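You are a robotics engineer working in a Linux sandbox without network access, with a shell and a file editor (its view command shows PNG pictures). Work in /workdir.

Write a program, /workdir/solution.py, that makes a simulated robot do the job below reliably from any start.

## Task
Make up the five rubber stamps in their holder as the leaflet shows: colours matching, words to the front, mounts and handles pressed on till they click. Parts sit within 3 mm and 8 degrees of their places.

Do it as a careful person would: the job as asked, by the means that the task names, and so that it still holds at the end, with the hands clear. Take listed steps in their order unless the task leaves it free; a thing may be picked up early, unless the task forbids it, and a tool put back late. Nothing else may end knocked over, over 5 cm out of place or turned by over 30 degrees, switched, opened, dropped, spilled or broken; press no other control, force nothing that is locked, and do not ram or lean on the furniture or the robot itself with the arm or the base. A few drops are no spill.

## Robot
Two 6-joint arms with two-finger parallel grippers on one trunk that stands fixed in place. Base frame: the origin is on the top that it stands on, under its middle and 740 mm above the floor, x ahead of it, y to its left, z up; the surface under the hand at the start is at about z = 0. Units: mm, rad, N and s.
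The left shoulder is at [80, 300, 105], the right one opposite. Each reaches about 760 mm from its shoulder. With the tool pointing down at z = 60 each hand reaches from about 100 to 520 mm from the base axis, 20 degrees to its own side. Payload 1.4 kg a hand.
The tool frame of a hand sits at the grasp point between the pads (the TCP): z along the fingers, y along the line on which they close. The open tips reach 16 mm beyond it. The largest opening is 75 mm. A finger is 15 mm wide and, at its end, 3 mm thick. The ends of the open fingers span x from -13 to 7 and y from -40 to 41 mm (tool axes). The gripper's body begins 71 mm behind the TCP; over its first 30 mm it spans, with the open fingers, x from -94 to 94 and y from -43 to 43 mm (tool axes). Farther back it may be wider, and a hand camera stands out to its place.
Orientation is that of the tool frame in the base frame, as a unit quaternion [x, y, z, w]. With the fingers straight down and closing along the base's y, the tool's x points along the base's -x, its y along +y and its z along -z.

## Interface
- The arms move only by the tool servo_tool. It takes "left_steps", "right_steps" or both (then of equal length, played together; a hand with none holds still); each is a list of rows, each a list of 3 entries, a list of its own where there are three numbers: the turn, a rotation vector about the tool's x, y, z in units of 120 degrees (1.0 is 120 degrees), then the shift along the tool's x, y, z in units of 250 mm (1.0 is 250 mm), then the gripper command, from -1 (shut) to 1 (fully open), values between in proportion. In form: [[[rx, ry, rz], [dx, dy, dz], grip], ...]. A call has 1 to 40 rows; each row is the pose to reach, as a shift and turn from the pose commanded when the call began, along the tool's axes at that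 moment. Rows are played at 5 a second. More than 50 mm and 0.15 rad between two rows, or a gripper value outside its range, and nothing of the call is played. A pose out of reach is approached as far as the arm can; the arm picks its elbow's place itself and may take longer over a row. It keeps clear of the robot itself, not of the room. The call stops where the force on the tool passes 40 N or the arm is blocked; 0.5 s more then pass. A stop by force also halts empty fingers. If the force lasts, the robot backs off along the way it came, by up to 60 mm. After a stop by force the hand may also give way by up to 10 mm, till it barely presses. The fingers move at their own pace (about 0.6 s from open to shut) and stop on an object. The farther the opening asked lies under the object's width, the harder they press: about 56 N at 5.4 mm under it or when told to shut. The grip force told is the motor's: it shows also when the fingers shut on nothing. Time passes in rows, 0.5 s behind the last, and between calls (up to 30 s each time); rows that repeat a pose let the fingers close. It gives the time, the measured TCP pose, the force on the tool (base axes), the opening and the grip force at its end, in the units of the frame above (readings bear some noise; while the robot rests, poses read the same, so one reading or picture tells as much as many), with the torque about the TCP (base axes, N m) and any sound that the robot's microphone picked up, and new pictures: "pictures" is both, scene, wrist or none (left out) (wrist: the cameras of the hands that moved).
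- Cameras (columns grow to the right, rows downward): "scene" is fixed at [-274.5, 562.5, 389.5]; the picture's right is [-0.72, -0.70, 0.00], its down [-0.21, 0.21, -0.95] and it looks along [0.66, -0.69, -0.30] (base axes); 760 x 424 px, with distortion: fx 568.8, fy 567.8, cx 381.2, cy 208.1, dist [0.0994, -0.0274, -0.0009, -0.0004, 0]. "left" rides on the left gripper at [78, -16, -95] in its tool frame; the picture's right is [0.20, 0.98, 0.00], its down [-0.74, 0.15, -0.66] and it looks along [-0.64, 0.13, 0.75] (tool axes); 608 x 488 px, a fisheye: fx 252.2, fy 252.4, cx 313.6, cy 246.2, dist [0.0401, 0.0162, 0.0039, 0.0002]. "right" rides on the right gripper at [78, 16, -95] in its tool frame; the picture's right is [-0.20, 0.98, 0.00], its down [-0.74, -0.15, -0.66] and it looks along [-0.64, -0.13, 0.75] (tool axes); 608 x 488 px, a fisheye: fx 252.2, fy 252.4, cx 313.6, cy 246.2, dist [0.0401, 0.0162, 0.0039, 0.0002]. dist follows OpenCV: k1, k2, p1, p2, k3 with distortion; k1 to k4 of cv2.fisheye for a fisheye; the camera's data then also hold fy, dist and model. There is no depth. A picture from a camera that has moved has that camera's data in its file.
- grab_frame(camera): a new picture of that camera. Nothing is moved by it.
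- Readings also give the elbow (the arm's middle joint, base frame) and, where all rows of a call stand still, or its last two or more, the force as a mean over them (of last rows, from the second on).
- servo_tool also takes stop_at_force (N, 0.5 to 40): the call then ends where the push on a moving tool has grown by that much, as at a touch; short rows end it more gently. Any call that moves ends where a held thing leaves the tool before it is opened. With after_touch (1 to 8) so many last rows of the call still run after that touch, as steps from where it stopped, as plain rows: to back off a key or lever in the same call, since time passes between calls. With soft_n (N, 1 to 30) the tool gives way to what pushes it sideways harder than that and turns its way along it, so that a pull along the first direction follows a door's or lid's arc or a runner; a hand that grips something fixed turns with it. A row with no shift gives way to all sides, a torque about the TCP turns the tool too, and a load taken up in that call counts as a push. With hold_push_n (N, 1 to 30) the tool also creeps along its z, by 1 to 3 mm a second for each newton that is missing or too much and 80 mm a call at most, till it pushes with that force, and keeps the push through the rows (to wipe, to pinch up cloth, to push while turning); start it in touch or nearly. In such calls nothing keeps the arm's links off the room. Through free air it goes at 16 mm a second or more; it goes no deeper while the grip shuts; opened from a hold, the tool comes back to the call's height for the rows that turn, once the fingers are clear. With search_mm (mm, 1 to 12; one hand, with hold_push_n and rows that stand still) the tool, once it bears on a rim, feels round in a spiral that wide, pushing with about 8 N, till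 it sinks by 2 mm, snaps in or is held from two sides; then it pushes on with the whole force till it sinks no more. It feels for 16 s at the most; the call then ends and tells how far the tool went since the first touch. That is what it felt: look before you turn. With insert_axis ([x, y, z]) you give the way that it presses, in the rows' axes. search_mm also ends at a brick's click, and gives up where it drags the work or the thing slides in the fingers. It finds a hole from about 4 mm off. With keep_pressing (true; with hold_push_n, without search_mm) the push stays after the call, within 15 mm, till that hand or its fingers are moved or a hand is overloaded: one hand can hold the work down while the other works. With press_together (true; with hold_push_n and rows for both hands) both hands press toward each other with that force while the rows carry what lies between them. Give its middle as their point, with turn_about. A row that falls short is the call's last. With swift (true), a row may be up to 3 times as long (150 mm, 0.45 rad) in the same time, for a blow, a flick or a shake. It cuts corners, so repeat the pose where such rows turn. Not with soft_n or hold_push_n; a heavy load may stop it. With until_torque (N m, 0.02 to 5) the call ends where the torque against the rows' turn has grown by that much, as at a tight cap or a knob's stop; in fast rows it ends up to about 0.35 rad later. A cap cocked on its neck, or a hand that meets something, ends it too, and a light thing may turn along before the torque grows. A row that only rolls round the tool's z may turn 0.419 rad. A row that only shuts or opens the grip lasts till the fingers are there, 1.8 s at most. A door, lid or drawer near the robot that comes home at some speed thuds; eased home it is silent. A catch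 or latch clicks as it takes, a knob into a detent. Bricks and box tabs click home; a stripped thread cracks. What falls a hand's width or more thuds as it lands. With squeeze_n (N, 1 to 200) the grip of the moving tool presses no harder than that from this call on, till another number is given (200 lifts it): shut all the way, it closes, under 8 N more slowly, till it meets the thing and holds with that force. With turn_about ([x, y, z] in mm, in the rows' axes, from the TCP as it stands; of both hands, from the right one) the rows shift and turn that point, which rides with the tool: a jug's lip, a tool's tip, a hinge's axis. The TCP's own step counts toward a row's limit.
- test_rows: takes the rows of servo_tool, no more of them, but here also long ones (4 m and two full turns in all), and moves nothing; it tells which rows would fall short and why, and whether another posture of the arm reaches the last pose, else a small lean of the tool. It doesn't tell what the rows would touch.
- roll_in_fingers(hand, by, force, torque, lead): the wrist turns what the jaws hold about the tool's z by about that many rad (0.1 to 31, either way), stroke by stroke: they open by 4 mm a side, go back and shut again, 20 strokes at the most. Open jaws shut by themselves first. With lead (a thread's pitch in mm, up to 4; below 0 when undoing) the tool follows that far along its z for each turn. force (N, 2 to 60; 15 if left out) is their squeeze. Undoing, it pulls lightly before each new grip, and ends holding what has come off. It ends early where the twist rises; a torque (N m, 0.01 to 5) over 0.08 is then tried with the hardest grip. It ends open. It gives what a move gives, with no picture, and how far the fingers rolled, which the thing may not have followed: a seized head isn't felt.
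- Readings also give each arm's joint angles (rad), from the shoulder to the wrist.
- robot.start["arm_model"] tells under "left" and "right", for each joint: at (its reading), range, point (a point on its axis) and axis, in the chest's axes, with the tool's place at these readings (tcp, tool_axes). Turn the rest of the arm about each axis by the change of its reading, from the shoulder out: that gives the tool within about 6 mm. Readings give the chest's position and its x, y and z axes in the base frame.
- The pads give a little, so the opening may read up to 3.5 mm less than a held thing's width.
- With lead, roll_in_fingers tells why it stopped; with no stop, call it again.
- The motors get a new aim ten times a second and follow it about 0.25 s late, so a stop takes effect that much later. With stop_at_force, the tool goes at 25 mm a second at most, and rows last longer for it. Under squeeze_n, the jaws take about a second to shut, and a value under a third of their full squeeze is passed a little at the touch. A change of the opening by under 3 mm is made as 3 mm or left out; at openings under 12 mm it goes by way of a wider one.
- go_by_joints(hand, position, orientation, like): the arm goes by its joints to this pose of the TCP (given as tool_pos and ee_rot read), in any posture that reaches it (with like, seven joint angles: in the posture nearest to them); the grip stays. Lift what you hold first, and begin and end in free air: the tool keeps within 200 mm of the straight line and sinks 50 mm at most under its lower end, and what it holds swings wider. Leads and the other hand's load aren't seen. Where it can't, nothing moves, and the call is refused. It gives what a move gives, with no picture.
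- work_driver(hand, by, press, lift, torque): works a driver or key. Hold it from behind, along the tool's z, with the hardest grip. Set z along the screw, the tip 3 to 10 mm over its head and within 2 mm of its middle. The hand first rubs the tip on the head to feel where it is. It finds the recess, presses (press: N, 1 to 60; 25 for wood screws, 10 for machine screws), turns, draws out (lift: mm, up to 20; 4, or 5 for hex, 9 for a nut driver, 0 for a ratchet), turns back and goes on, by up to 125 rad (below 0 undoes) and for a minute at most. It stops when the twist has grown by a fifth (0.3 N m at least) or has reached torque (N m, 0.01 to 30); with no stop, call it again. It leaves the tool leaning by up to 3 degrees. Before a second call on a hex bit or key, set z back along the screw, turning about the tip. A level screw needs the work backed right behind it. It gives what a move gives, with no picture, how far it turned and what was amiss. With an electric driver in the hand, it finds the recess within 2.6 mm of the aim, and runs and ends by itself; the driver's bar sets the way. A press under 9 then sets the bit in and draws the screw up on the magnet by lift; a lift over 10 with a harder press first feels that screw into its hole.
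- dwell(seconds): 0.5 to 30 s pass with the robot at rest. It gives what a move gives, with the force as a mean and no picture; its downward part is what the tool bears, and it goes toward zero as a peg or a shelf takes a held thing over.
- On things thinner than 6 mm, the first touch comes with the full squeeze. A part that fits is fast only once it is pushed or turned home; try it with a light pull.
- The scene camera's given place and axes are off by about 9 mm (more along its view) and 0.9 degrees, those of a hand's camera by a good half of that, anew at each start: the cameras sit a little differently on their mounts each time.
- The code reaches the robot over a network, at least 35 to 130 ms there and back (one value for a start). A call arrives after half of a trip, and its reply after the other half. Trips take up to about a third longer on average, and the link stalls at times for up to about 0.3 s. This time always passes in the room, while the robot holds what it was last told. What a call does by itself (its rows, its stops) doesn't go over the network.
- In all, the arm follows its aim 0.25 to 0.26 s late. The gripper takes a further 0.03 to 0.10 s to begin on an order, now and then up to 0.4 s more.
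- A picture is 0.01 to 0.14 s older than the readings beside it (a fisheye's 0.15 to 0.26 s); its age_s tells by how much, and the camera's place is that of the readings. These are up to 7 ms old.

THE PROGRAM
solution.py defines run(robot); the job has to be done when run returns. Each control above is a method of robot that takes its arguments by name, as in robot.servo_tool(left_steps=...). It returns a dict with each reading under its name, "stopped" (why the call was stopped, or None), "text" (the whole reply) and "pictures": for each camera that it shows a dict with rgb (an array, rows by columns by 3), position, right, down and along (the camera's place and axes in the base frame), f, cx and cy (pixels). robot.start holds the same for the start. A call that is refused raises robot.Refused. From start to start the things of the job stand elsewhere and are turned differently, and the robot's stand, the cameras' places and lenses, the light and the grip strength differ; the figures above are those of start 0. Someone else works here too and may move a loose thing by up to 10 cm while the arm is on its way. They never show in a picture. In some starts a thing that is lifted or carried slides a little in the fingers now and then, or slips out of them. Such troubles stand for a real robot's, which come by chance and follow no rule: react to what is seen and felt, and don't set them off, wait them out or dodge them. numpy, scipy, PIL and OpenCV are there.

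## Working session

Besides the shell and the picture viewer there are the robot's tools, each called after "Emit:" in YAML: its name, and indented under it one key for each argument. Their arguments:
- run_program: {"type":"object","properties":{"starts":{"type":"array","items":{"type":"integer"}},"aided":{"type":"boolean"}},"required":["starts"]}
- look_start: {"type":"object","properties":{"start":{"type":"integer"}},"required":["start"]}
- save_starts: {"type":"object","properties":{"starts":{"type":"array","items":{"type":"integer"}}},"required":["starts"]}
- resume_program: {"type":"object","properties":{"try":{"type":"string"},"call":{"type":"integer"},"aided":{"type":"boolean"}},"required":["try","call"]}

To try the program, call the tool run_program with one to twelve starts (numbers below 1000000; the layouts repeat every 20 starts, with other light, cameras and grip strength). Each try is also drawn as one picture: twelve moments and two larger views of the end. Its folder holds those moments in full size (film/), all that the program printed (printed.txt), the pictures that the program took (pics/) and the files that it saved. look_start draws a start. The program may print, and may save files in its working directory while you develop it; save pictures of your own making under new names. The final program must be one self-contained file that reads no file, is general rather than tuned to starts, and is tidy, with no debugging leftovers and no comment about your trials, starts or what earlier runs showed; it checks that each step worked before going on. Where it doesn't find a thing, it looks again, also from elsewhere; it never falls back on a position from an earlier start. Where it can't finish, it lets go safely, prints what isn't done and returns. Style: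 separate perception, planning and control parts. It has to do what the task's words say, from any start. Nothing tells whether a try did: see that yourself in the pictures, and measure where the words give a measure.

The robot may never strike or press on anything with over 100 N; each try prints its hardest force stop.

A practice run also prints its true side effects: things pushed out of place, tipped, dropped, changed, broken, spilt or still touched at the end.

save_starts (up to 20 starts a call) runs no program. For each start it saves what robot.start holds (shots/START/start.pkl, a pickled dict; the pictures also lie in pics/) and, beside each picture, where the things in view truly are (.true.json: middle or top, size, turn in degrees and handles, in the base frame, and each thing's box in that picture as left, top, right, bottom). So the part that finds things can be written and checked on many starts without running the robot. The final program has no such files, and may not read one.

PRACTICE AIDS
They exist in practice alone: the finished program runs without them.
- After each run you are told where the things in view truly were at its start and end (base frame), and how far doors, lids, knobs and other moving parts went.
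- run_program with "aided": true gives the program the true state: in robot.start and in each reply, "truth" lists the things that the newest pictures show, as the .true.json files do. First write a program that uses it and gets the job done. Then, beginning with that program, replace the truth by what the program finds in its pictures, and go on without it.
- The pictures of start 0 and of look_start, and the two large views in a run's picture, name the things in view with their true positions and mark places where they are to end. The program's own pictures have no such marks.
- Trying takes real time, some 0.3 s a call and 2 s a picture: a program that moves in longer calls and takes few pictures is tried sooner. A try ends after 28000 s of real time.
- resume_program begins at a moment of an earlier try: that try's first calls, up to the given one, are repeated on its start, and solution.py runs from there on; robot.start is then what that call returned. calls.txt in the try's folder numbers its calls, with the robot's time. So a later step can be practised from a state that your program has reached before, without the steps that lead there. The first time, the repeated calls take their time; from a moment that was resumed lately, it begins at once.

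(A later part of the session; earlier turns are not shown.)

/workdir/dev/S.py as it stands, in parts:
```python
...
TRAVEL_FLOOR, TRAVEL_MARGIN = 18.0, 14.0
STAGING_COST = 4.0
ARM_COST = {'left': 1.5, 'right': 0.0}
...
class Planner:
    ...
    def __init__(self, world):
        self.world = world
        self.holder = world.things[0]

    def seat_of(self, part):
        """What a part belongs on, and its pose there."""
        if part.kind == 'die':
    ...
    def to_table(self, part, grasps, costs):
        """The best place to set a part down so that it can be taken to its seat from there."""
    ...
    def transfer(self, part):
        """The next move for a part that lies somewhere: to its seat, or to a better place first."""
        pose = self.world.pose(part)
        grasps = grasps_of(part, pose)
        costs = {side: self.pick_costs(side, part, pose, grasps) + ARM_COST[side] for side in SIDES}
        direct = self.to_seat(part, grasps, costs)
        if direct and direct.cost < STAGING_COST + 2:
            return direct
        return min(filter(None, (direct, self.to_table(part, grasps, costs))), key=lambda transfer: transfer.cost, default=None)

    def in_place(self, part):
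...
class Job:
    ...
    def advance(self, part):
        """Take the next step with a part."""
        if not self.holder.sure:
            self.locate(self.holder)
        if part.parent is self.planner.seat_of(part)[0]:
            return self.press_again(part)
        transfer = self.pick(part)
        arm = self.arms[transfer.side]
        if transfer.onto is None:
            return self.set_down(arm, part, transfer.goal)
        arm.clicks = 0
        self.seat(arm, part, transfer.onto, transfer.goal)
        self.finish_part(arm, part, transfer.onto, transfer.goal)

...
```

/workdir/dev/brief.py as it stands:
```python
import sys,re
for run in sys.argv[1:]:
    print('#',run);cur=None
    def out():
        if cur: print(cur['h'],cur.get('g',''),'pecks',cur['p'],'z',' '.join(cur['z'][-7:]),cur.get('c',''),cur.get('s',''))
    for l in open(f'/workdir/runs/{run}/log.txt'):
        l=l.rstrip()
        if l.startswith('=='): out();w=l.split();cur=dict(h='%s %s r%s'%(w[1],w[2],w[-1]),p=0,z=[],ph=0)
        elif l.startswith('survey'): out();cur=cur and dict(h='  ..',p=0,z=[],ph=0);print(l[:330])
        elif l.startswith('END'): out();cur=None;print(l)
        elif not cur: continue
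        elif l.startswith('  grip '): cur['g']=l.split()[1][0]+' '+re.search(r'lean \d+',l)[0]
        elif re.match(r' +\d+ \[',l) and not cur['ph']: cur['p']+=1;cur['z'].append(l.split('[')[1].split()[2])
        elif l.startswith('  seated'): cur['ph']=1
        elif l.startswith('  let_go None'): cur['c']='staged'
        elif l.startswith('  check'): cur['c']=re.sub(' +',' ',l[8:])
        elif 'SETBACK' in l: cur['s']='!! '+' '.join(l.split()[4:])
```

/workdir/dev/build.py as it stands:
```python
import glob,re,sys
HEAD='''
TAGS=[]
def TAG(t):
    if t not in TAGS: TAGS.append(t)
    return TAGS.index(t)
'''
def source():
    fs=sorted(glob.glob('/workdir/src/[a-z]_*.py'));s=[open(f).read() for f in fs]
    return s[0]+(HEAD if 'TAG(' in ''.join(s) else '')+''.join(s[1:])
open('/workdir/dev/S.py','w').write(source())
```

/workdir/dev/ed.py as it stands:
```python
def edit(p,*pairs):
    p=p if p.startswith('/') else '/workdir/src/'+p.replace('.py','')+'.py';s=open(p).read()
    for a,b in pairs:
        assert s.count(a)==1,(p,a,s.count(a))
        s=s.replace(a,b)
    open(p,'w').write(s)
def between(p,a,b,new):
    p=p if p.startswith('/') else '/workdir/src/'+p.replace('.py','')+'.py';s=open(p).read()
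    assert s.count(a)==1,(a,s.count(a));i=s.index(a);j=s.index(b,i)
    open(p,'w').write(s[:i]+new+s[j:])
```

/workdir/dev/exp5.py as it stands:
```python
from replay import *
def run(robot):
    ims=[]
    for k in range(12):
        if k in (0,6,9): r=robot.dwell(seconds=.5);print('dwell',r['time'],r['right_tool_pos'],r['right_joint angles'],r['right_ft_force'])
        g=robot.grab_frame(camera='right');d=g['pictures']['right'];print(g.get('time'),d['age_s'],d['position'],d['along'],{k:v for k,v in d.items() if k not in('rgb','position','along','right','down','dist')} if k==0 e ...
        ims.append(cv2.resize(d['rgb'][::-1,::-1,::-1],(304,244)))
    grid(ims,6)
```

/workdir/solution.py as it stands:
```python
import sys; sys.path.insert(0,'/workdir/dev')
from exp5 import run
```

```bash
cd /workdir; cat src/d_world.py; sed -n 1,25p src/a_geometry.py
```

```text
# ======================================================================================
# Perception: the filter over arms, cameras and things
# ======================================================================================

ON_TABLE = spread((30, 30, 0.1), (0.1, 0.1, 15))
MODEL_ERROR = spread(0.15, 0.1)


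class Frame(namedtuple('Frame', 'pose jacobian')):
    """A pose, and how it moves along its own axes with each number of the filter's state."""

    def then(self, step):
        return Frame(self.pose @ step, adjoint(inv(step)) @ self.jacobian)

    def seen_from(self, other):
        pose = inv(other.pose) @ self.pose
        return Frame(pose, self.jacobian - adjoint(inv(pose)) @ other.jacobian)


class Thing:
    """A thing in the room. Its parent is None for the table, the side of a hand, or another thing."""

    def __init__(self, kind, colour, shape):
        self.kind, self.colour, self.shape = kind, colour, shape
        self.name = f'{colour} {kind}' if colour else kind
        self.parent, self.anchor = None, None
        self.sure = self.tumbled = False

    @property
    def known(self):
        return self.anchor is not None and (not isinstance(self.parent, Thing) or self.parent.known)


class World:
    """Extended Kalman filter over the errors of the arms and cameras and the poses of the things."""

    ARM_ERRORS = {
        'base': spread((25, 15, 8), 0.15),
        'joints': np.diag(np.array([0.6, 0.6, 0.7, 3.2, 2.0, 2.2]) * DEG) ** 2,
        'sag': np.diag(np.array([0, 0.04, 0.06, 0.3, 0.3, 0.3]) * DEG) ** 2,
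        'play': np.diag(np.array([0.14, 0.08, 0.08, 0.12, 0.12, 0.12]) * DEG) ** 2,
        'tool': spread((0.5, 0.5, 1.5), 0.1),
        'camera': spread((3, 3, 6), 0.4),
    }
    TOOL_OFFSET = shift(z=-3.0)

    def __init__(self, things, start_joints):
        self.things = things
        keys = [(side, name) for side in SIDES for name in self.ARM_ERRORS] + things
        self.block = {key: slice(6 * i, 6 * i + 6) for i, key in enumerate(keys)}
        self.state = np.zeros(6 * len(keys))
        self.covariance = np.zeros((len(self.state),) * 2)
        self.joints = {}
        self.barred = {side: [] for side in SIDES}
        for side in SIDES:
            for name, covariance in self.ARM_ERRORS.items():
                self.loosen((side, name), covariance)
            # However the hand is truly turned, its fingertips are near to where they are read.
            self.set_joints(side, start_joints[side])
            self.correct(lambda: self.frame(side), self.pose(side), np.eye(3, 6) / 2.0, np.zeros(3))

    def error(self, key):
        return self.state[self.block[key]]

    def loosen(self, key, covariance):
        self.covariance[self.block[key], self.block[key]] += covariance

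    def set_joints(self, side, joints):
        """Take new readings. The farther an arm has moved, the less is known of its play."""
        travel = np.abs(joints - self.joints.get(side, joints)).max()
        kept, block = np.exp(-travel / 0.06), self.block[side, 'play']
        self.state[block] *= kept
        self.covariance[block] *= kept
        self.covariance[:, block] *= kept
        self.loosen((side, 'play'), self.ARM_ERRORS['play'] * (1 - kept ** 2))
        self.loosen((side, 'joints'), self.ARM_ERRORS['play'] * 0.05 * min(travel, 1))
        self.joints[side] = joints

    # ---- frames ----

    def varied(self, frame, key):
        frame = frame.then(from_twist(self.error(key)))
        frame.jacobian[:, self.block[key]] += np.eye(6)
        return frame

    def true_joints(self, side, joints):
        return (joints + self.error((side, 'joints')) + self.error((side, 'play'))
                + self.error((side, 'sag')) * gravity_torques(side, joints))

    def base_error(self, side):
        return shift(*ARM_BASE[side]) @ from_twist(self.error((side, 'base'))) @ shift(*-ARM_BASE[side])

    def frame(self, of):
        """The frame of the table (None), of a hand (its side) or of a thing."""
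        origin = Frame(np.eye(4), np.zeros((6, len(self.state))))
        if of is None:
            return origin
        if of not in SIDES:
            return self.varied(self.frame(of.parent).then(of.anchor), of)
        frame = self.varied(origin.then(shift(*ARM_BASE[of])), (of, 'base'))
        angles, torques = self.true_joints(of, self.joints[of]) - JOINT_ZEROS, gravity_torques(of, self.joints[of])
        for i, (link, axis) in enumerate(zip(LINKS, JOINT_AXES)):
            frame = frame.then(shift(*link) @ turn(axis, angles[i]))
            for name, gain in (('joints', 1), ('play', 1), ('sag', torques[i])):
                frame.jacobian[3:, self.block[of, name].start + i] += axis * gain
        return self.varied(frame.then(FLANGE_TO_TOOL @ self.TOOL_OFFSET), (of, 'tool'))

    def camera_frame(self, side):
        return self.varied(self.frame(side).then(camera_mount(side)), (side, 'camera'))

    def pose(self, of):
        return self.frame(of).pose

    def local_pose(self, thing):
        """The pose of a thing in its parent's frame."""
        return thing.anchor @ from_twist(self.error(thing))

    def local_pose_in(self, thing, other):
        return inv(self.pose(other)) @ self.pose(thing)

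    def middle(self, thing):
        return transform(self.pose(thing), centre_of(thing.shape))

    def with_riders(self, thing):
        """A thing and all that stands on it."""
        return [thing] + [rider for other in self.things if other.known and other.parent is thing for rider in self.with_riders(other)]

    def mount(self, side):
        return camera_mount(side) @ from_twist(self.error((side, 'camera')))

    def uncertainty(self, frame):
        return frame.jacobian @ self.covariance @ frame.jacobian.T

    def true_frames(self, side, joints):
        """Where the links and the tool truly are at these readings."""
        frames = [self.base_error(side) @ frame for frame in link_frames(side, self.true_joints(side, joints))]
        return frames[:-1] + [frames[-1] @ self.TOOL_OFFSET @ from_twist(self.error((side, 'tool')))]

    def joints_for(self, side, pose):
        """The readings at which the tool truly has this pose."""
        tool = self.TOOL_OFFSET @ from_twist(self.error((side, 'tool')))
        true = inverse(side, inv(self.base_error(side)) @ pose @ inv(tool))
        return true - (self.true_joints(side, true) - true)

    def boxes(self, leave_out=()):
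        poses = {thing: self.pose(thing) for thing in self.things if thing.known and thing not in leave_out}
        return [(pose @ box, half) for thing, pose in poses.items() for box, half in thing.shape.boxes]

    # ---- changes ----

    def save(self):
        return self.state.copy(), self.covariance.copy(), dict(self.joints), [dict(vars(thing)) for thing in self.things]

    def restore(self, saved):
        self.state, self.covariance, self.joints = (value.copy() for value in saved[:3])
        for thing, fields in zip(self.things, saved[3]):
            vars(thing).update(fields)

    def put(self, thing, parent, pose, covariance):
        """Start afresh on a thing; pose and covariance are in the parent's axes."""
        block = self.block[thing]
        thing.parent, thing.anchor = parent, pose
        self.state[block] = self.covariance[block] = self.covariance[:, block] = 0
        self.loosen(thing, in_own_axes(pose, covariance))

    def forget(self, thing):
        """Drop what is known of a thing's place; what stands on it keeps its place on it."""
        thing.parent, thing.anchor, thing.sure = None, None, False

    def hand_over(self, thing, parent):
        """Leave a thing where it is, but let it ride with another parent from now on."""
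        relative, block = self.frame(thing).seen_from(self.frame(parent)), self.block[thing]
        thing.parent, thing.anchor = parent, relative.pose
        self.state[block] = 0
        self.covariance[block] = relative.jacobian @ self.covariance
        self.covariance[:, block] = self.covariance @ relative.jacobian.T

    def unsettle(self, thing, covariance):
        """Allow that a thing has moved by so much along its parent's axes."""
        self.loosen(thing, in_own_axes(self.local_pose(thing), covariance))

    def correct(self, predict, pose, rows, values, limit=np.inf):
        """Take in that `rows` times the twist from `pose` to the frame `predict()` equals `values`.

        Nothing changes if that is more surprising than `limit`; returns whether it was taken in.
        """
        before = self.state.copy()
        noise = np.eye(len(rows)) + rows @ MODEL_ERROR @ rows.T
        for _ in range(3):
            frame = predict()
            jacobian = rows @ frame.jacobian
            innovation = values - rows @ to_twist(inv(pose) @ frame.pose) + jacobian @ (self.state - before)
            weight = inv(jacobian @ self.covariance @ jacobian.T + noise)
            gain = self.covariance @ jacobian.T @ weight
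            self.state = before + gain @ innovation
        self.surprise = innovation @ weight @ innovation
        if self.surprise > limit:
            self.state = before
            return False
        self.covariance -= gain @ (jacobian @ self.covariance)
        self.covariance = (self.covariance + self.covariance.T) / 2
        return True


"""Make up five rubber stamps in their holder: all dies, then all mounts, then all handles.

Perception  fits models of the things to the wrist pictures; one Kalman filter keeps the poses
            of the things together with the errors of both arms and their cameras.
Planning    chooses grasps, places to set a part down on the way, and clear paths.
Control     moves the arms, picks parts up, seats them and checks every step.

Lengths are in mm, angles in rad, forces in N. A pose is a 4 x 4 matrix, a twist is a shift
followed by a rotation vector. The x axis of a part runs along its word, its front is -y.
"""
import re
from collections import namedtuple
from contextlib import suppress
from functools import lru_cache, partial
from itertools import product

import cv2
import numpy as np
from scipy.sparse.csgraph import dijkstra
from scipy.spatial import Delaunay
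from scipy.spatial.distance import cdist
from scipy.spatial.transform import Rotation

# ======================================================================================
# Geometry
```

```bash
cd /workdir; cat > /tmp/e.py <<'E'
import sys; sys.path.insert(0,'/workdir/dev')
from ed import *
edit('a_geometry',("from collections import namedtuple","from collections import Counter, namedtuple"))
edit('g_planning',("STAGING_COST = 4.0","STAGING_COST, RESTAGING_COST = 4.0, 25.0"),
("""        self.holder = world.things[0]

    def seat_of""","""        self.holder = world.things[0]
        self.stagings = Counter()

    def seat_of"""),
("""        if direct and direct.cost < STAGING_COST + 2:
            return direct
        return min(filter(None, (direct, self.to_table(part, grasps, costs))), key=lambda transfer: transfer.cost, default=None)
""","""        reluctance = RESTAGING_COST * self.stagings[part]
        if direct and direct.cost < STAGING_COST + 2 + reluctance:
            return direct
        staged = self.to_table(part, grasps, costs)
        return staged if staged and not (direct and direct.cost < staged.cost + reluctance) else direct
"""))
edit('i_job',("""        if transfer.onto is None:
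            return self.set_down""","""        if transfer.onto is None:
            self.planner.stagings[part] += 1
            return self.set_down"""))
E
python /tmp/e.py; python dev/build.py; printf "import sys; sys.path.insert(0,'/workdir/dev')\nfrom devrun import run\n" > solution.py
```

```text
(no output)
```

Emit:
run_program:
  starts: [1,0,7,19]

```text
start 1: the program ran to its end; ended at 508 s after 300 calls; force stops 1, the hardest at 40 N; side effects: none; picture: runs/019_start1/film.png
truly, at the start (base frame, mm): stamp holder middle [278.0, -125.0, 10.0], turned -44.0 degrees; blue stamp die middle [71.0, 161.0, 8.0], turned 164.0 degrees; red stamp die middle [153.0, -158.0, 8.0], turned 45.0 degrees; green stamp die middle [360.0, 64.0, 8.0], turned 122.0 degrees; yellow stamp die middle [185.0, 75.0, 8.0], turned 139.0 degrees; white stamp die middle [291.0, 213.0, 8.0], turned 5.0 degrees; received stamp mount middle [587.0, -197.0, 9.0], turned -53.0 degrees; blue stamp handle middle [406.0, -77.0, 35.0], turned -46.0 degrees; urgent stamp mount middle [657.0, -321.0, 9.0], turned -63.0 degrees; red stamp handle middle [277.0, 57.0, 35.0], turned -46.0 degrees; copy stamp mount middle [479.0, -391.0, 9.0], turned -16.0 degrees; green stamp handle middle [449.0, -121.0, 35.0], turned -46.0 degrees; paid stamp mount middle [475.0, -253.0, 9.0], turned -111.0 degrees; yellow stamp handle middle [320.0, 12.0, 35.0], turned -46.0 degrees; void stamp mount middle [532.0, -500.0, 9.0], turned -29.0 degrees; white stamp handle middle [363.0, -32.0, 35.0], turned -46.0 degrees
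truly, at the end (base frame, mm): stamp holder middle [278.0, -125.0, 10.0], turned -44.0 degrees; blue stamp die middle [71.0, 161.0, 8.0], turned 164.0 degrees; red stamp die middle [239.0, -89.0, 24.0], turned -44.0 degrees; green stamp die middle [289.0, -136.0, 24.0], turned -44.0 degrees; yellow stamp die middle [334.0, -180.0, 24.0], turned -44.0 degrees; white stamp die middle [377.0, -221.0, 24.0], turned -44.0 degrees; received stamp mount middle [587.0, -197.0, 9.0], turned -53.0 degrees; blue stamp handle middle [406.0, -77.0, 35.0], turned -46.0 degrees; urgent stamp mount middle [657.0, -321.0, 9.0], turned -63.0 degrees; red stamp handle middle [277.0, 57.0, 35.0], turned -46.0 degrees; copy stamp mount middle [479.0, -391.0, 9.0], turned -16.0 degrees; green stamp handle middle [449.0, -121.0, 35.0], turned -46.0 degrees; paid stamp mount middle [475.0, -253.0, 9.0], turned -111.0 degrees; yellow stamp handle middle [320.0, 12.0, 35.0], turned -46.0 degrees; void stamp mount middle [532.0, -500.0, 9.0], turned -29.0 degrees; white stamp handle middle [363.0, -32.0, 35.0], turned -46.0 degrees
een mount: a move was refused: row 1 steps farther than a row can; nothing moved
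green mount: a move was refused: row 1 steps farther than a row can; nothing moved
green mount: a move was refused: row 1 steps farther than a row can; nothing moved
green mount: a move was refused: row 1 steps farther than a row can; nothing moved
yellow mount: a move was refused: row 1 steps farther than a row can; nothing moved
yellow mount: a move was refused: row 1 steps farther than a row can; nothing moved
yellow mount: a move was refused: row 1 steps farther than a row can; nothing moved
yellow mount: a move was refused: row 1 steps farther than a row can; nothing moved
white mount: a move was refused: row 1 steps farther than a row can; nothing moved
white mount: a move was refused: row 1 steps farther than a row can; nothing moved
white mount: a move was refused: row 1 steps farther than a row can; nothing moved
white mount: a move was refused: row 1 steps farther than a row can; nothing moved
red mount: a move was refused: row 1 steps farther than a row can; nothing moved
red mount: a move was refused: row 1 steps farther than a row can; nothing moved
red mount: a move was refused: row 1 steps farther than a row can; nothing moved
red mount: a move was refused: row 1 steps farther than a row can; nothing moved
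green mount: a move was refused: row 1 steps farther than a row can; nothing moved
green mount: a move was refused: row 1 steps farther than a row can; nothing moved
green mount: a move was refused: row 1 steps farther than a row can; nothing moved
green mount: a move was refused: row 1 steps farther than a row can; nothing moved
yellow mount: a move was refused: row 1 steps farther than a row can; nothing moved
yellow mount: a move was refused: row 1 steps farther than a row can; nothing moved
yellow mount: a move was refused: row 1 steps farther than a row can; nothing moved
yellow mount: a move was refused: row 1 steps farther than a row can; nothing moved
white mount: a move was refused: row 1 steps farther than a row can; nothing moved
white mount: a move was refused: row 1 steps farther than a row can; nothing moved
white mount: a move was refused: row 1 steps farther than a row can; nothing moved
white mount: a move was refused: row 1 steps farther than a row can; nothing moved
Not done: blue die, blue mount, red mount, green mount, yellow mount, white mount, blue handle, red handle, green handle, yellow handle, white handle
real 329 calls 267 looks 45

start 0: the program ran to its end; ended at 3108 s after 2104 calls; force stops 0; side effects: none; picture: runs/019_start0/film.png
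truly, at the start (base frame, mm): stamp holder middle [271.0, -198.0, 10.0], turned -79.0 degrees; blue stamp die middle [309.0, 81.0, 8.0], turned -158.0 degrees; red stamp die middle [294.0, 266.0, 8.0], turned -77.0 degrees; green stamp die middle [417.0, 156.0, 8.0], turned 70.0 degrees; yellow stamp die middle [530.0, 87.0, 8.0], turned 134.0 degrees; white stamp die middle [166.0, 36.0, 8.0], turned 140.0 degrees; received stamp mount middle [480.0, -498.0, 9.0], turned -151.0 degrees; blue stamp handle middle [434.0, -303.0, 35.0], turned -98.0 degrees; urgent stamp mount middle [452.0, -612.0, 9.0], turned -113.0 degrees; red stamp handle middle [458.0, -19.0, 11.0], turned 113.0 degrees; copy stamp mount middle [334.0, -483.0, 9.0], turned 118.0 degrees; green stamp handle middle [425.0, -364.0, 35.0], turned -98.0 degrees; paid stamp mount middle [396.0, -439.0, 9.0], turned -102.0 degrees; yellow stamp handle middle [450.0, -180.0, 35.0], turned -98.0 degrees; void stamp mount middle [216.0, -471.0, 9.0], turned -68.0 degrees; white stamp handle middle [442.0, -241.0, 35.0], turned -98.0 degrees
truly, at the end (base frame, mm): stamp holder middle [271.0, -198.0, 10.0], turned -79.0 degrees; blue stamp die middle [247.0, -73.0, 24.0], turned -79.0 degrees; red stamp die middle [262.0, -146.0, 24.0], turned -79.0 degrees; green stamp die middle [275.0, -214.0, 24.0], turned -79.0 degrees; yellow stamp die middle [286.0, -276.0, 24.0], turned -79.0 degrees; white stamp die middle [298.0, -333.0, 24.0], turned -79.0 degrees; received stamp mount middle [247.0, -73.0, 35.0], turned -80.0 degrees; blue stamp handle middle [411.0, -332.0, 35.0], turned -105.0 degrees; urgent stamp mount middle [262.0, -146.0, 35.0], turned -80.0 degrees; red stamp handle middle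 [458.0, -19.0, 11.0], turned 113.0 degrees; copy stamp mount middle [275.0, -214.0, 35.0], turned -79.0 degrees; green stamp handle middle [393.0, -392.0, 35.0], turned -136.0 degrees; paid stamp mount middle [286.0, -276.0, 35.0], turned -80.0 degrees; yellow stamp handle middle [454.0, -209.0, 37.0], turned -96.0 degrees; void stamp mount middle [298.0, -333.0, 35.0], turned -79.0 degrees; white stamp handle middle [421.0, -276.0, 37.0], turned -118.0 degrees
blue handle: it is not to be found
blue handle: it is not to be found
blue handle: it is not to be found
blue handle: it is not to be found
red handle: no hand can take it
red handle: no hand can take it
red handle: no hand can take it
red handle: no hand can take it
green handle: it has moved
green handle: it has moved
green handle: no hand can take it
green handle: it is not where it was seen
yellow handle: it is not to be found
yellow handle: it is not to be found
yellow handle: no hand can take it
yellow handle: no hand can take it
white handle: it is not to be found
white handle: no hand can take it
white handle: it is not to be found
white handle: no hand can take it
blue handle: it is not to be found
blue handle: it is not to be found
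blue handle: no hand can take it
blue handle: no hand can take it
red handle: no hand can take it
red handle: no hand can take it
red handle: no hand can take it
red handle: no hand can take it
green handle: it is not where it was seen
green handle: no hand can take it
green handle: it is not to be found
green handle: no hand can take it
yellow handle: no hand can take it
yellow handle: no hand can take it
yellow handle: no hand can take it
yellow handle: no hand can take it
white handle: no hand can take it
white handle: no hand can take it
white handle: it is not to be found
white handle: it is not to be found
Not done: blue handle, red handle, green handle, yellow handle, white handle
real 1732 calls 2104 looks 538

start 7: the program ran to its end; ended at 957 s after 553 calls; force stops 0; side effects: none; picture: runs/019_start7/film.png
truly, at the start (base frame, mm): stamp holder middle [286.0, -249.0, 10.0], turned -95.0 degrees; blue stamp die middle [185.0, -91.0, 8.0], turned 41.0 degrees; red stamp die middle [404.0, 32.0, 8.0], turned -14.0 degrees; green stamp die middle [516.0, 142.0, 8.0], turned -132.0 degrees; yellow stamp die middle [497.0, 4.0, 8.0], turned -93.0 degrees; white stamp die middle [325.0, 221.0, 8.0], turned 72.0 degrees; received stamp mount middle [422.0, -554.0, 9.0], turned -82.0 degrees; blue stamp handle middle [451.0, -260.0, 35.0], turned -83.0 degrees; urgent stamp mount middle [297.0, -663.0, 9.0], turned -124.0 degrees; red stamp handle middle [428.0, -75.0, 35.0], turned -83.0 degrees; copy stamp mount middle [337.0, -478.0, 9.0], turned -87.0 degrees; green stamp handle middle [402.0, -404.0, 11.0], turned -9.0 degrees; paid stamp mount middle [464.0, -462.0, 9.0], turned -95.0 degrees; yellow stamp handle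 middle [436.0, -137.0, 35.0], turned -83.0 degrees; void stamp mount middle [204.0, -527.0, 9.0], turned -51.0 degrees; white stamp handle middle [444.0, -198.0, 35.0], turned -83.0 degrees
truly, at the end (base frame, mm): stamp holder middle [286.0, -249.0, 10.0], turned -95.0 degrees; blue stamp die middle [297.0, -122.0, 24.0], turned -95.0 degrees; red stamp die middle [291.0, -196.0, 24.0], turned -95.0 degrees; green stamp die middle [285.0, -264.0, 24.0], turned -95.0 degrees; yellow stamp die middle [279.0, -327.0, 26.0], turned -93.0 degrees; white stamp die middle [275.0, -385.0, 24.0], turned -95.0 degrees; received stamp mount middle [297.0, -122.0, 35.0], turned -96.0 degrees; blue stamp handle middle [297.0, -122.0, 63.0], turned 24.0 degrees; urgent stamp mount middle [291.0, -196.0, 35.0], turned -95.0 degrees; red stamp handle middle [291.0, -196.0, 63.0], turned -95.0 degrees; copy stamp mount middle [285.0, -264.0, 35.0], turned -95.0 degrees; green stamp handle middle [285.0, -264.0, 63.0], turned -120.0 degrees; paid stamp mount middle [464.0, -462.0, 9.0], turned -95.0 degrees; yellow stamp handle middle [435.0, -137.0, 35.0], turned -83.0 degrees; void stamp mount middle [275.0, -385.0, 35.0], turned -95.0 degrees; white stamp handle middle [275.0, -385.0, 63.0], turned -80.0 degrees
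yellow die: it slipped out of the fingers
yellow die: no hand can take it
yellow die: no hand can take it
yellow die: no hand can take it
yellow die: no hand can take it
yellow die: no hand can take it
yellow die: no hand can take it
yellow die: no hand can take it
Not done: yellow die, yellow mount, yellow handle
real 528 calls 553 looks 101

start 19: the program ran to its end; ended at 1924 s after 1036 calls; force stops 0; side effects: rs handle paid is still touched; picture: runs/019_start19/film.png
truly, at the start (base frame, mm): stamp holder middle [211.0, -170.0, 10.0], turned 141.0 degrees; blue stamp die middle [158.0, 143.0, 8.0], turned 14.0 degrees; red stamp die middle [339.0, 3.0, 8.0], turned -56.0 degrees; green stamp die middle [428.0, -60.0, 8.0], turned -130.0 degrees; yellow stamp die middle [240.0, 166.0, 8.0], turned 30.0 degrees; white stamp die middle [88.0, 72.0, 8.0], turned -90.0 degrees; received stamp mount middle [608.0, -154.0, 9.0], turned -153.0 degrees; blue stamp handle middle [359.0, -115.0, 35.0], turned -40.0 degrees; urgent stamp mount middle [601.0, -314.0, 9.0], turned -27.0 degrees; red stamp handle middle [216.0, 4.0, 35.0], turned -40.0 degrees; copy stamp mount middle [366.0, -343.0, 9.0], turned 86.0 degrees; green stamp handle middle [523.0, -118.0, 11.0], turned 24.0 degrees; paid stamp mount middle [507.0, -240.0, 9.0], turned -33.0 degrees; void stamp mount middle [513.0, -355.0, 9.0], turned 179.0 degrees; white stamp handle middle [311.0, -75.0, 35.0], turned -40.0 degrees; handle block middle [311.0, -75.0, 8.0], turned -40.0 degrees
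truly, at the end (base frame, mm): stamp holder middle [211.0, -170.0, 10.0], turned 141.0 degrees; blue stamp die middle [309.0, -250.0, 24.0], turned 141.0 degrees; red stamp die middle [251.0, -203.0, 24.0], turned 141.0 degrees; green stamp die middle [147.0, -49.0, 24.0], turned 64.0 degrees; yellow stamp die middle [153.0, -123.0, 27.0], turned 140.0 degrees; white stamp die middle [104.0, -82.0, 24.0], turned 140.0 degrees; received stamp mount middle [309.0, -250.0, 35.0], turned 141.0 degrees; blue stamp handle middle [309.0, -250.0, 63.0], turned -69.0 degrees; urgent stamp mount middle [251.0, -203.0, 35.0], turned 140.0 degrees; red stamp handle middle [251.0, -203.0, 63.0], turned -55.0 degrees; copy stamp mount middle [157.0, -54.0, 24.0], turned 64.0 degrees; green stamp handle middle [197.0, -156.0, 45.0], turned -100.0 degrees; paid stamp mount middle [152.0, -122.0, 38.0], turned 140.0 degrees; yellow stamp handle middle [71.0, -183.0, 29.0], turned -5.0 degrees; void stamp mount middle [104.0, -82.0, 35.0], turned 141.0 degrees; white stamp handle middle [104.0, -82.0, 63.0], turned 21.0 degrees
blue die: the fingers did not get round it
blue mount: the fingers did not get round it
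blue mount: the arm does not get there
red mount: the fingers did not get round it
red mount: the fingers did not get round it
red mount: the fingers did not get round it
red mount: the fingers did not get round it
red mount: the fingers did not get round it
red mount: the fingers did not get round it
green handle: the arm does not get there
green handle: the arm does not get there
green handle: it has moved
green handle: it has moved
yellow handle: it is not in its place
yellow handle: the arm does not get there
yellow handle: there is no clear path
yellow handle: there is no clear path
green handle: it has moved
green handle: it has moved
green handle: it has moved
green handle: it has moved
yellow handle: there is no clear path
yellow handle: there is no clear path
yellow handle: there is no clear path
yellow handle: there is no clear path
Not done: green handle, yellow handle
real 1012 calls 1036 looks 169
```

```bash
cd /workdir; python dev/brief.py 019_start1 | head -24 | cut -c1-260; grep -n "call \|SETBACK" runs/019_start1/log.txt | head -20 | cut -c1-250
```

```text
# 019_start1
survey leaflet 2.49 [548.  71.] -45; blue mount [122, 119, 121, 118] d5 a-0; yellow mount [204, 203, 209, 201] d5 a-0 [('left', [-1.1, -0.1, 0.4, -4.3, -1.0, 1.3]), ('right', [-0.0, -0.0, -0.1, 4.1, -1.1, -2.1])] {'left': 8, 'right': 7}
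blue die r119  pecks 0 z   !! the arm does not get there
blue die r129  pecks 0 z   !! the arm does not get there
blue die r130  pecks 0 z   !! the arm does not get there
blue die r135  pecks 0 z   !! the arm does not get there
red die r139 r lean 0 pecks 4 z 3.6 3.2 3.3 1.4 True [-0. -0.4 0. 0. 0. 0.2] 
green die r167 r lean 0 pecks 3 z 4.7 3.6 0.5 True [ 0. -0.1 0. -0. 0.2 0.2] 
yellow die r201 r lean 0 pecks 2 z 3.3 -0. True [-0.1 -0.1 -0. -0.1 0. 0.3] 
white die r232 l lean 0 pecks 0 z   !! the fingers did not get round it
white die r247 l lean 0 pecks 0 z  staged 
white die r268 r lean 0 pecks 2 z 3.1 0.7 True [ 0.2 0.2 0.1 -0. -0. 0. ] 
blue die r296  pecks 0 z   !! the arm does not get there
blue die r303  pecks 0 z   !! the arm does not get there
blue die r305  pecks 0 z   !! the arm does not get there
blue die r308  pecks 0 z   !! the arm does not get there
red mount r310  pecks 0 z   !! a move was refused: row 1 steps farther than a row can; nothing moved
red mount r316  pecks 0 z   !! a move was refused: row 1 steps farther than a row can; nothing moved
red mount r317  pecks 0 z   !! a move was refused: row 1 steps farther than a row can; nothing moved
red mount r318  pecks 0 z   !! a move was refused: row 1 steps farther than a row can; nothing moved
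green mount r319  pecks 0 z   !! a move was refused: row 1 steps farther than a row can; nothing moved
green mount r319  pecks 0 z   !! a move was refused: row 1 steps farther than a row can; nothing moved
green mount r319  pecks 0 z   !! a move was refused: row 1 steps farther than a row can; nothing moved
green mount r320  pecks 0 z   !! a move was refused: row 1 steps farther than a row can; nothing moved
2:== blue die call 49 t 0 real 119
3:   call 55 servo_tool None ["left hand out of reach, approached as far as the arm can: row 7 (row 7: the arm would meet the robot's body; s"]
5:  !! SETBACK blue die the arm does not get there
6:== blue die call 55 t 97 real 129
7:   call 57 servo_tool None ["left hand out of reach, approached as far as the arm can: row 11 (row 11: the arm would meet the robot's body;"]
8:  !! SETBACK blue die the arm does not get there
9:== blue die call 57 t 101 real 130
10:   call 61 servo_tool None ["right hand out of reach, approached as far as the arm can: row 3 (row 3: the arm would meet the robot's body; "]
11:  !! SETBACK blue die the arm does not get there
12:== blue die call 61 t 115 real 135
13:   call 64 servo_tool None ["left hand out of reach, approached as far as the arm can: row 10 (row 10: the arm would meet the robot's body;"]
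14:  !! SETBACK blue die the arm does not get there
15:== red die call 64 t 126 real 139
33:== green die call 97 t 0 real 167
50:== yellow die call 138 t 0 real 201
66:== white die call 175 t 0 real 232
71:  !! SETBACK white die the fingers did not get round it
72:== white die call 192 t 354 real 247
81:== white die call 216 t 396 real 268
96:== blue die call 249 t 0 real 296
```

View /workdir/runs/019_start1/film.png

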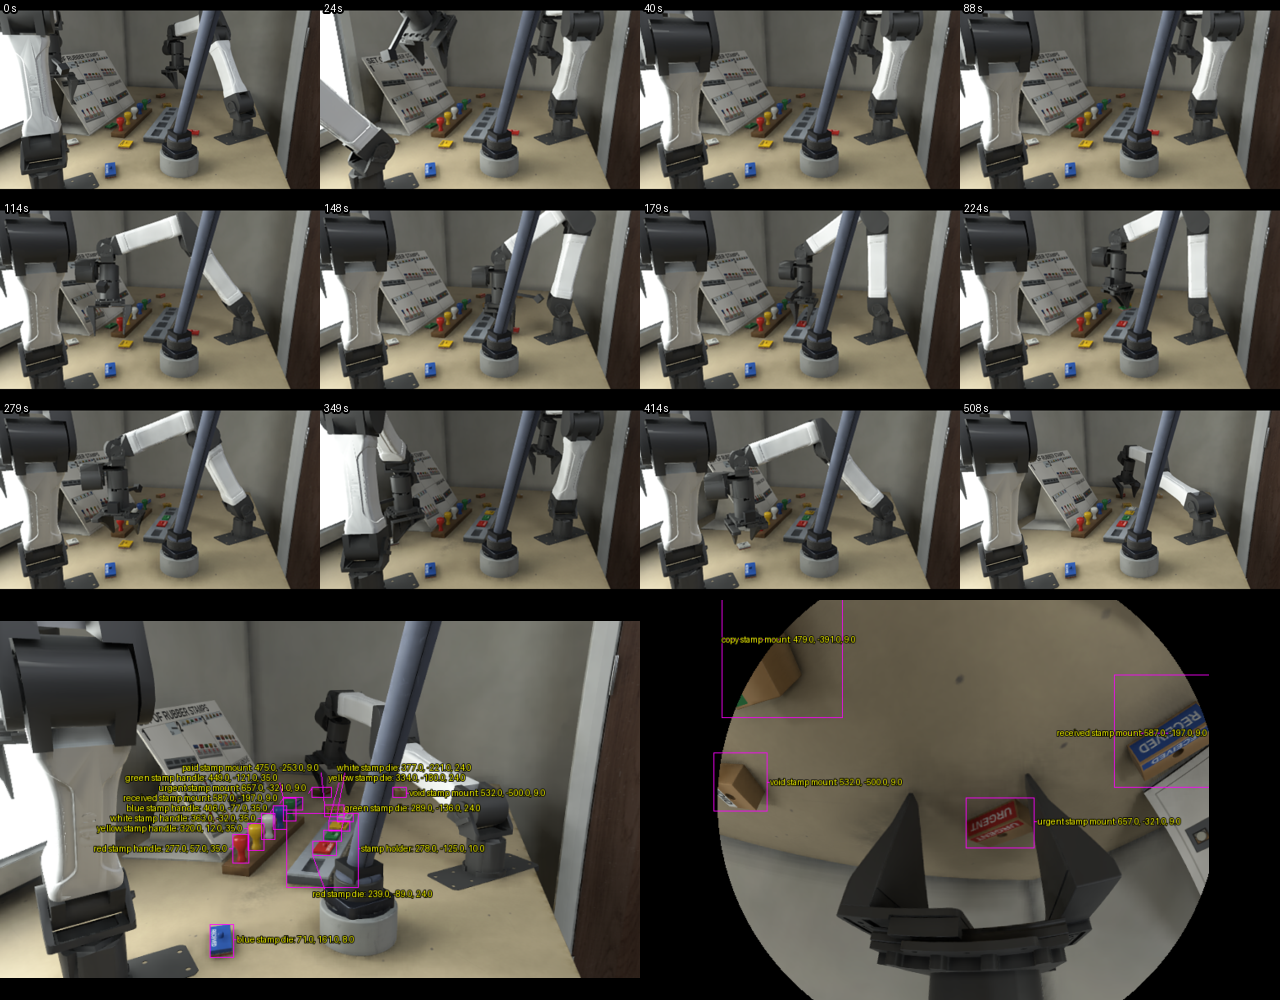

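```bash
cd /workdir; grep -n -i "out of reach" runs/019_start1/calls.txt | head; sed -n 50,66p runs/019_start1/calls.txt | cut -c1-400; sed -n 94,125p runs/019_start1/log.txt | cut -c1-220; cat src/c_kinematics.py
```

```text
50 88.2 s servo_tool
51 91.8 s servo_tool
52 92.8 s dwell
53 93.8 s dwell
54 93.9 s grab_frame
55 96.7 s servo_tool
56 98.4 s servo_tool
57 101.1 s servo_tool
58 107.0 s servo_tool
59 108.6 s servo_tool
60 114.3 s servo_tool
61 115.4 s servo_tool
62 122.3 s servo_tool
63 123.2 s servo_tool
64 125.8 s servo_tool
65 128.3 s servo_tool
66 131.7 s servo_tool
  look 43 r check_seated H:122/144 dw:30/30 R:78/78 L:6/16 dr:54/55 dg:29/37 dy:35/36 mg:88/93 my:48/52 hg:50/52 hy:41/54 hw:24/27
  check True [ 0.2  0.2  0.1 -0.  -0.   0. ]
== blue die call 249 t 0 real 296
   call 253 servo_tool None ["left hand out of reach, approached as far as the arm can: row 8 (row 8: the arm would meet the robot's body; s"]
  !! SETBACK blue die the arm does not get there
== blue die call 253 t 471 real 303
   call 254 servo_tool None ["left hand out of reach, approached as far as the arm can: row 6 (row 6: the arm would meet the robot's body; s"]
  !! SETBACK blue die the arm does not get there
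== blue die call 254 t 474 real 305
   call 256 servo_tool None ["left hand out of reach, approached as far as the arm can: row 15 (row 15: the arm would meet the robot's body;"]
  !! SETBACK blue die the arm does not get there
== blue die call 256 t 481 real 308
   call 258 servo_tool None ["left hand out of reach, approached as far as the arm can: row 10 (row 10: the arm would meet the robot's body;"]
  !! SETBACK blue die the arm does not get there
== red mount call 258 t 486 real 310
   call 263 dwell stopped (right hand): the force on the tool passed its limit at 40 N (the readings are from after the stop); the commanded pose is now the measured one []
  look 44 r view<locate mr:63/70 mb:44/54 mw:45/51
  !! SETBACK red mount a move was refused: row 1 steps farther than a row can; nothing moved
== red mount call 267 t 0 real 316
  !! SETBACK red mount a move was refused: row 1 steps farther than a row can; nothing moved
== red mount call 267 t 0 real 317
  !! SETBACK red mount a move was refused: row 1 steps farther than a row can; nothing moved
== red mount call 267 t 0 real 318
  !! SETBACK red mount a move was refused: row 1 steps farther than a row can; nothing moved
== green mount call 267 t 0 real 319
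  !! SETBACK green mount a move was refused: row 1 steps farther than a row can; nothing moved
== green mount call 267 t 0 real 319
  !! SETBACK green mount a move was refused: row 1 steps farther than a row can; nothing moved
== green mount call 267 t 0 real 319
  !! SETBACK green mount a move was refused: row 1 steps farther than a row can; nothing moved
== green mount call 267 t 0 real 320
  !! SETBACK green mount a move was refused: row 1 steps farther than a row can; nothing moved
# ======================================================================================
# Kinematics
# ======================================================================================

SIDES = ('left', 'right')
ARM_BASE = {'left': np.array([60.0, 300, 105]), 'right': np.array([60.0, -300, 105])}
JOINT_AXES = (Z, Y, Y, Y, -X, -Z)
JOINT_ZEROS = np.array([0, 0, 90, 90, 90, 0]) * DEG
LINKS = np.array([(0, 0, 0), (20, 0, 0), (0, 0, 264), (245, 0, 60), (0, 0, -74), (0, 0, 0)], float)
JOINT_LOW = np.array([-2.58, -1.535, 0.035, -1.535, 0.035, -2.059])
JOINT_HIGH = np.array([2.58, 2.059, 3.054, 1.535, 3.106, 2.059])
JOINT_STIFFNESS = np.array([80.0, 80, 80, 11, 10, 10])
LINK_WEIGHTS = np.array([13.7, 9.8, 4.4, 3.9, 6.9])
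LINK_CENTRES = ((0, 0, 132), (120, 0, 50), (10, 0, -50), (0, 0, -10), (-10, 0, -70))
DOWN = turn(Y, np.pi)
FLANGE_TO_TOOL = shift(-44, 0, -166.3) @ DOWN
MAX_OPENING = 75.0


def link_frames(side, joints):
    """The frame behind each joint, then that of the tool."""
    frames, frame = [], shift(*ARM_BASE[side])
    for i, (link, axis) in enumerate(zip(LINKS, JOINT_AXES)):
        frame = frame @ shift(*link) @ turn(axis, joints[..., i] - JOINT_ZEROS[i])
        frames.append(frame)
    return frames + [frame @ FLANGE_TO_TOOL]


def forward(side, joints):
    return link_frames(side, joints)[-1]


def inverse(side, pose):
    """Joint angles for tool poses, elbow up; NaN where the arm is too short."""
    flange = pose @ inv(FLANGE_TO_TOOL)
    x, y, z = np.moveaxis(flange[..., :3, 3] - ARM_BASE[side], -1, 0)
    bearing = np.arctan2(y, x)
    wrist = turn(Z, -bearing) @ flange
    pitch = np.arctan2(wrist[..., 0, 2], wrist[..., 2, 2])
    sideways = -np.arcsin(np.clip(wrist[..., 1, 2], -1, 1))
    roll = np.arctan2(wrist[..., 1, 0], wrist[..., 1, 1])
    out = np.hypot(x, y) - LINKS[1, 0] - LINKS[4, 2] * np.sin(pitch)
    up = z - LINKS[4, 2] * np.cos(pitch)
    upper, fore, span = norm(LINKS[2]), norm(LINKS[3]), np.hypot(out, up)
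    with np.errstate(invalid='ignore'):
        rise = np.arctan2(up, out) + np.arccos((upper ** 2 + span ** 2 - fore ** 2) / (2 * upper * span))
    shoulder = np.pi / 2 - rise
    forearm = np.arctan2(LINKS[3, 2], LINKS[3, 0]) - np.arctan2(up - upper * np.sin(rise), out - upper * np.cos(rise))
    return np.stack([bearing, shoulder, forearm - shoulder, pitch - forearm, -sideways, -roll], -1) + JOINT_ZEROS


def joint_room(joints):
    """How far the joints are from their nearest limit, counting a stretched elbow as one."""
    room = np.minimum(joints - JOINT_LOW, JOINT_HIGH - joints).min(-1)
    return np.nan_to_num(np.minimum(room, joints[..., 2] - 0.33), nan=-1.0)


def load_torques(frames, points):
    """The torque on each joint, in N m, for each N that pulls each of the points down."""
    origins = np.stack([frame[..., :3, 3] for frame in frames[:6]], -2)
    axes = np.stack([frame[..., :3, :3] @ axis for frame, axis in zip(frames, JOINT_AXES)], -2)
    levers = (points[..., :, None, :] - origins[..., None, :, :]) / 1000
    return levers[..., 0] * axes[..., None, :, 1] - levers[..., 1] * axes[..., None, :, 0]


def gravity_torques(side, joints):
    """Rough load on each joint in N m, for the sag of the arm."""
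    frames = link_frames(side, joints)
    centres = np.stack([frame[..., :3, :3] @ centre + frame[..., :3, 3] for frame, centre in zip(frames[1:], LINK_CENTRES)], -2)
    return LINK_WEIGHTS @ np.tril(load_torques(frames, centres), 1)


def camera_mount(side):
    """Nominal pose of a wrist camera in the tool's frame."""
    axes = np.array([(-0.2026, -0.7387, -0.6429), (0.9793, -0.1528, -0.133), (0, -0.6565, 0.7543)])
    mount = make_pose(Rotation.from_matrix(axes).as_matrix(), (78, 16.2, -95))
    return mount if side == 'right' else np.diag([1, -1, 1, 1]) @ mount @ np.diag([-1, 1, 1, 1])
```

```bash
cd /workdir; ls dev | tr '\n' ' '; cat dev/exp5.py | head -50; ls runs/016_start1 runs/017_start1 runs/018_start1; cat dev/common.py | head -40; cat dev/replay.py
```

```text
S.py __pycache__ am.py base.py boot.py boot20.pkl boot21.pkl boot25.pkl boot27.pkl boot29.pkl boot32.pkl boot33.pkl boot35.pkl boot36.pkl boot37.pkl boot38.pkl boot39.pkl brief.py build.py cam.py common.py crop.py devrun.py ed.py exp1.py exp2.py exp3.py exp4.py exp5.py fing.pkl fit0.pkl fit11.pkl fit8.pkl fitb0.pkl fitb11.pkl fitb8.pkl lf.py lf2.py mat.pkl mat.py mat2.py mont.py prof.py replay.py states.pkl sv.py sv2.py t1.py t10.py t11.py t12.py t13.py t14.py t15.py t16.py t17.py t18.py t19.py t2.py t20.py t21.py t22.py t23.py t24.py t25.py t26.py t27.py t28.py t29.py t3.py t30.py t31.py t32.py t4.py t5.py t6.py t7.py t8.py t9.py tplan.py tsurvey.py zoom.py from replay import *
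def run(robot):
    ims=[]
    for k in range(12):
        if k in (0,6,9): r=robot.dwell(seconds=.5);print('dwell',r['time'],r['right_tool_pos'],r['right_joint angles'],r['right_ft_force'])
        g=robot.grab_frame(camera='right');d=g['pictures']['right'];print(g.get('time'),d['age_s'],d['position'],d['along'],{k:v for k,v in d.items() if k not in('rgb','position','along','right','down','dist')} if k==0 else '')
        ims.append(cv2.resize(d['rgb'][::-1,::-1,::-1],(304,244)))
    grid(ims,6)
runs/016_start1:
calls.txt
film
film.png
printed.txt
solution.py

runs/017_start1:
calls.txt
film
film.png
pics
printed.txt
solution.py

runs/018_start1:
calls.txt
film
film.png
pics
printed.txt
solution.py
import sys;sys.path.insert(0,'/workdir/dev')
import pickle,json,glob,time,os
from S import *
import S
np.set_printoptions(precision=2,suppress=True,linewidth=200)
WORD=dict(received='blue',urgent='red',copy='green',paid='yellow',void='white')
def truth(start):
    d={}
    for f in glob.glob(f'/workdir/shots/{start%20}/pics/*.true.json'):
        for t in json.load(open(f))['things']: d[t['name']]=t
    out={}
    for n,t in d.items():
        w=n.split();c=t['centre'];M=shift(c[0],c[1],0)@turn(Z,t['yaw']*DEG)
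        if w[-1]=='holder': out['holder']=M
        elif w[-1]=='die': out[w[0]+' die']=M
        elif w[-1]=='mount': out[WORD[w[0]]+' mount']=M
        elif w[-1]=='handle':
            if t['tilt']<10: out[w[0]+' handle']=M@shift(z=6)
            else: out['lying']=(w[0],np.array(c),t['yaw'])
    for k,c in enumerate(('red','yellow','white','blue','green')):
        if c+' handle' in out and ('rack' not in out or c=='white'): out['rack']=out[c+' handle']@shift(-(k-2)*62,0,-6)
    return out
def draw(pic,fits,scale=2,gain=True):
    im=pic.rgb[:380,:,::-1];im=np.clip(im*max(1,min(4,170/np.percentile(im,85))),0,255).astype(np.uint8)
    im=cv2.resize(im,None,fx=scale,fy=scale,interpolation=cv2.INTER_CUBIC)
    for f in fits:
        e,px,n,off,res,c=f.detail
        for p,r,cc in zip(px+n*(off-res)[:,None],res,c):
            cv2.circle(im,tuple(np.int32(((p+.5)*scale-.5)*16)),14,(0,255,0) if abs(r)<.9 and cc>.02 else (255,0,255),-1,16,4)
    return im[::-1,::-1].copy()
def grid(ims,cols,out='/workdir/pics/m.png'):
    ims=list(ims)
    while len(ims)%cols: ims.append(ims[0]*0)
    cv2.imwrite(out,np.vstack([np.hstack(ims[i:i+cols]) for i in range(0,len(ims),cols)]))
def newthings():
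    t=[Thing('holder','',holder_shape()),Thing('rack','',rack_shape())]
    for c in COLOURS: t+=[Thing('die',c,die_shape(c)),Thing('mount',c,mount_shape(c)),Thing('handle',c,HandleShape(c))]
    return t

def start_of(s): return pickle.load(open(f'/workdir/shots/{s%20}/start.pkl','rb'))
from common import *
def looks(run):
    f=open(f'/workdir/runs/{run}/looks.pkl','rb')
    while True:
        try: yield pickle.load(f)
        except EOFError: return
def get(run,ids):
    ids=set(ids);out={}
    for L in looks(run):
        if L['i'] in ids: out[L['i']]=L
        if len(out)==len(ids): break
    return out
def data_of(L):
    d=dict(L['data']);d['rgb']=cv2.imdecode(d['rgb'],1);return d
def restore(L,w=None):
    if w is None: w=World(make_things(),L['joints'])
    by={t.name:t for t in w.things}
    w.state=L['state'].copy();w.covariance=L['cov'].astype(float);w.joints=dict(L['joints'])
    for t,d in zip(w.things,L['things']):
        t.parent=by.get(d['parent'],d['parent']);t.anchor=d['anchor'];t.sure=d['sure'];t.tumbled=d['tumbled']
    P=Perception(w);P.finger_fits=dict(L['ff']);return w,P,by
def take(L,w=None):
    w,P,by=restore(L,w);return w,P,by,P.take(L['side'],data_of(L),L['width'])
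```

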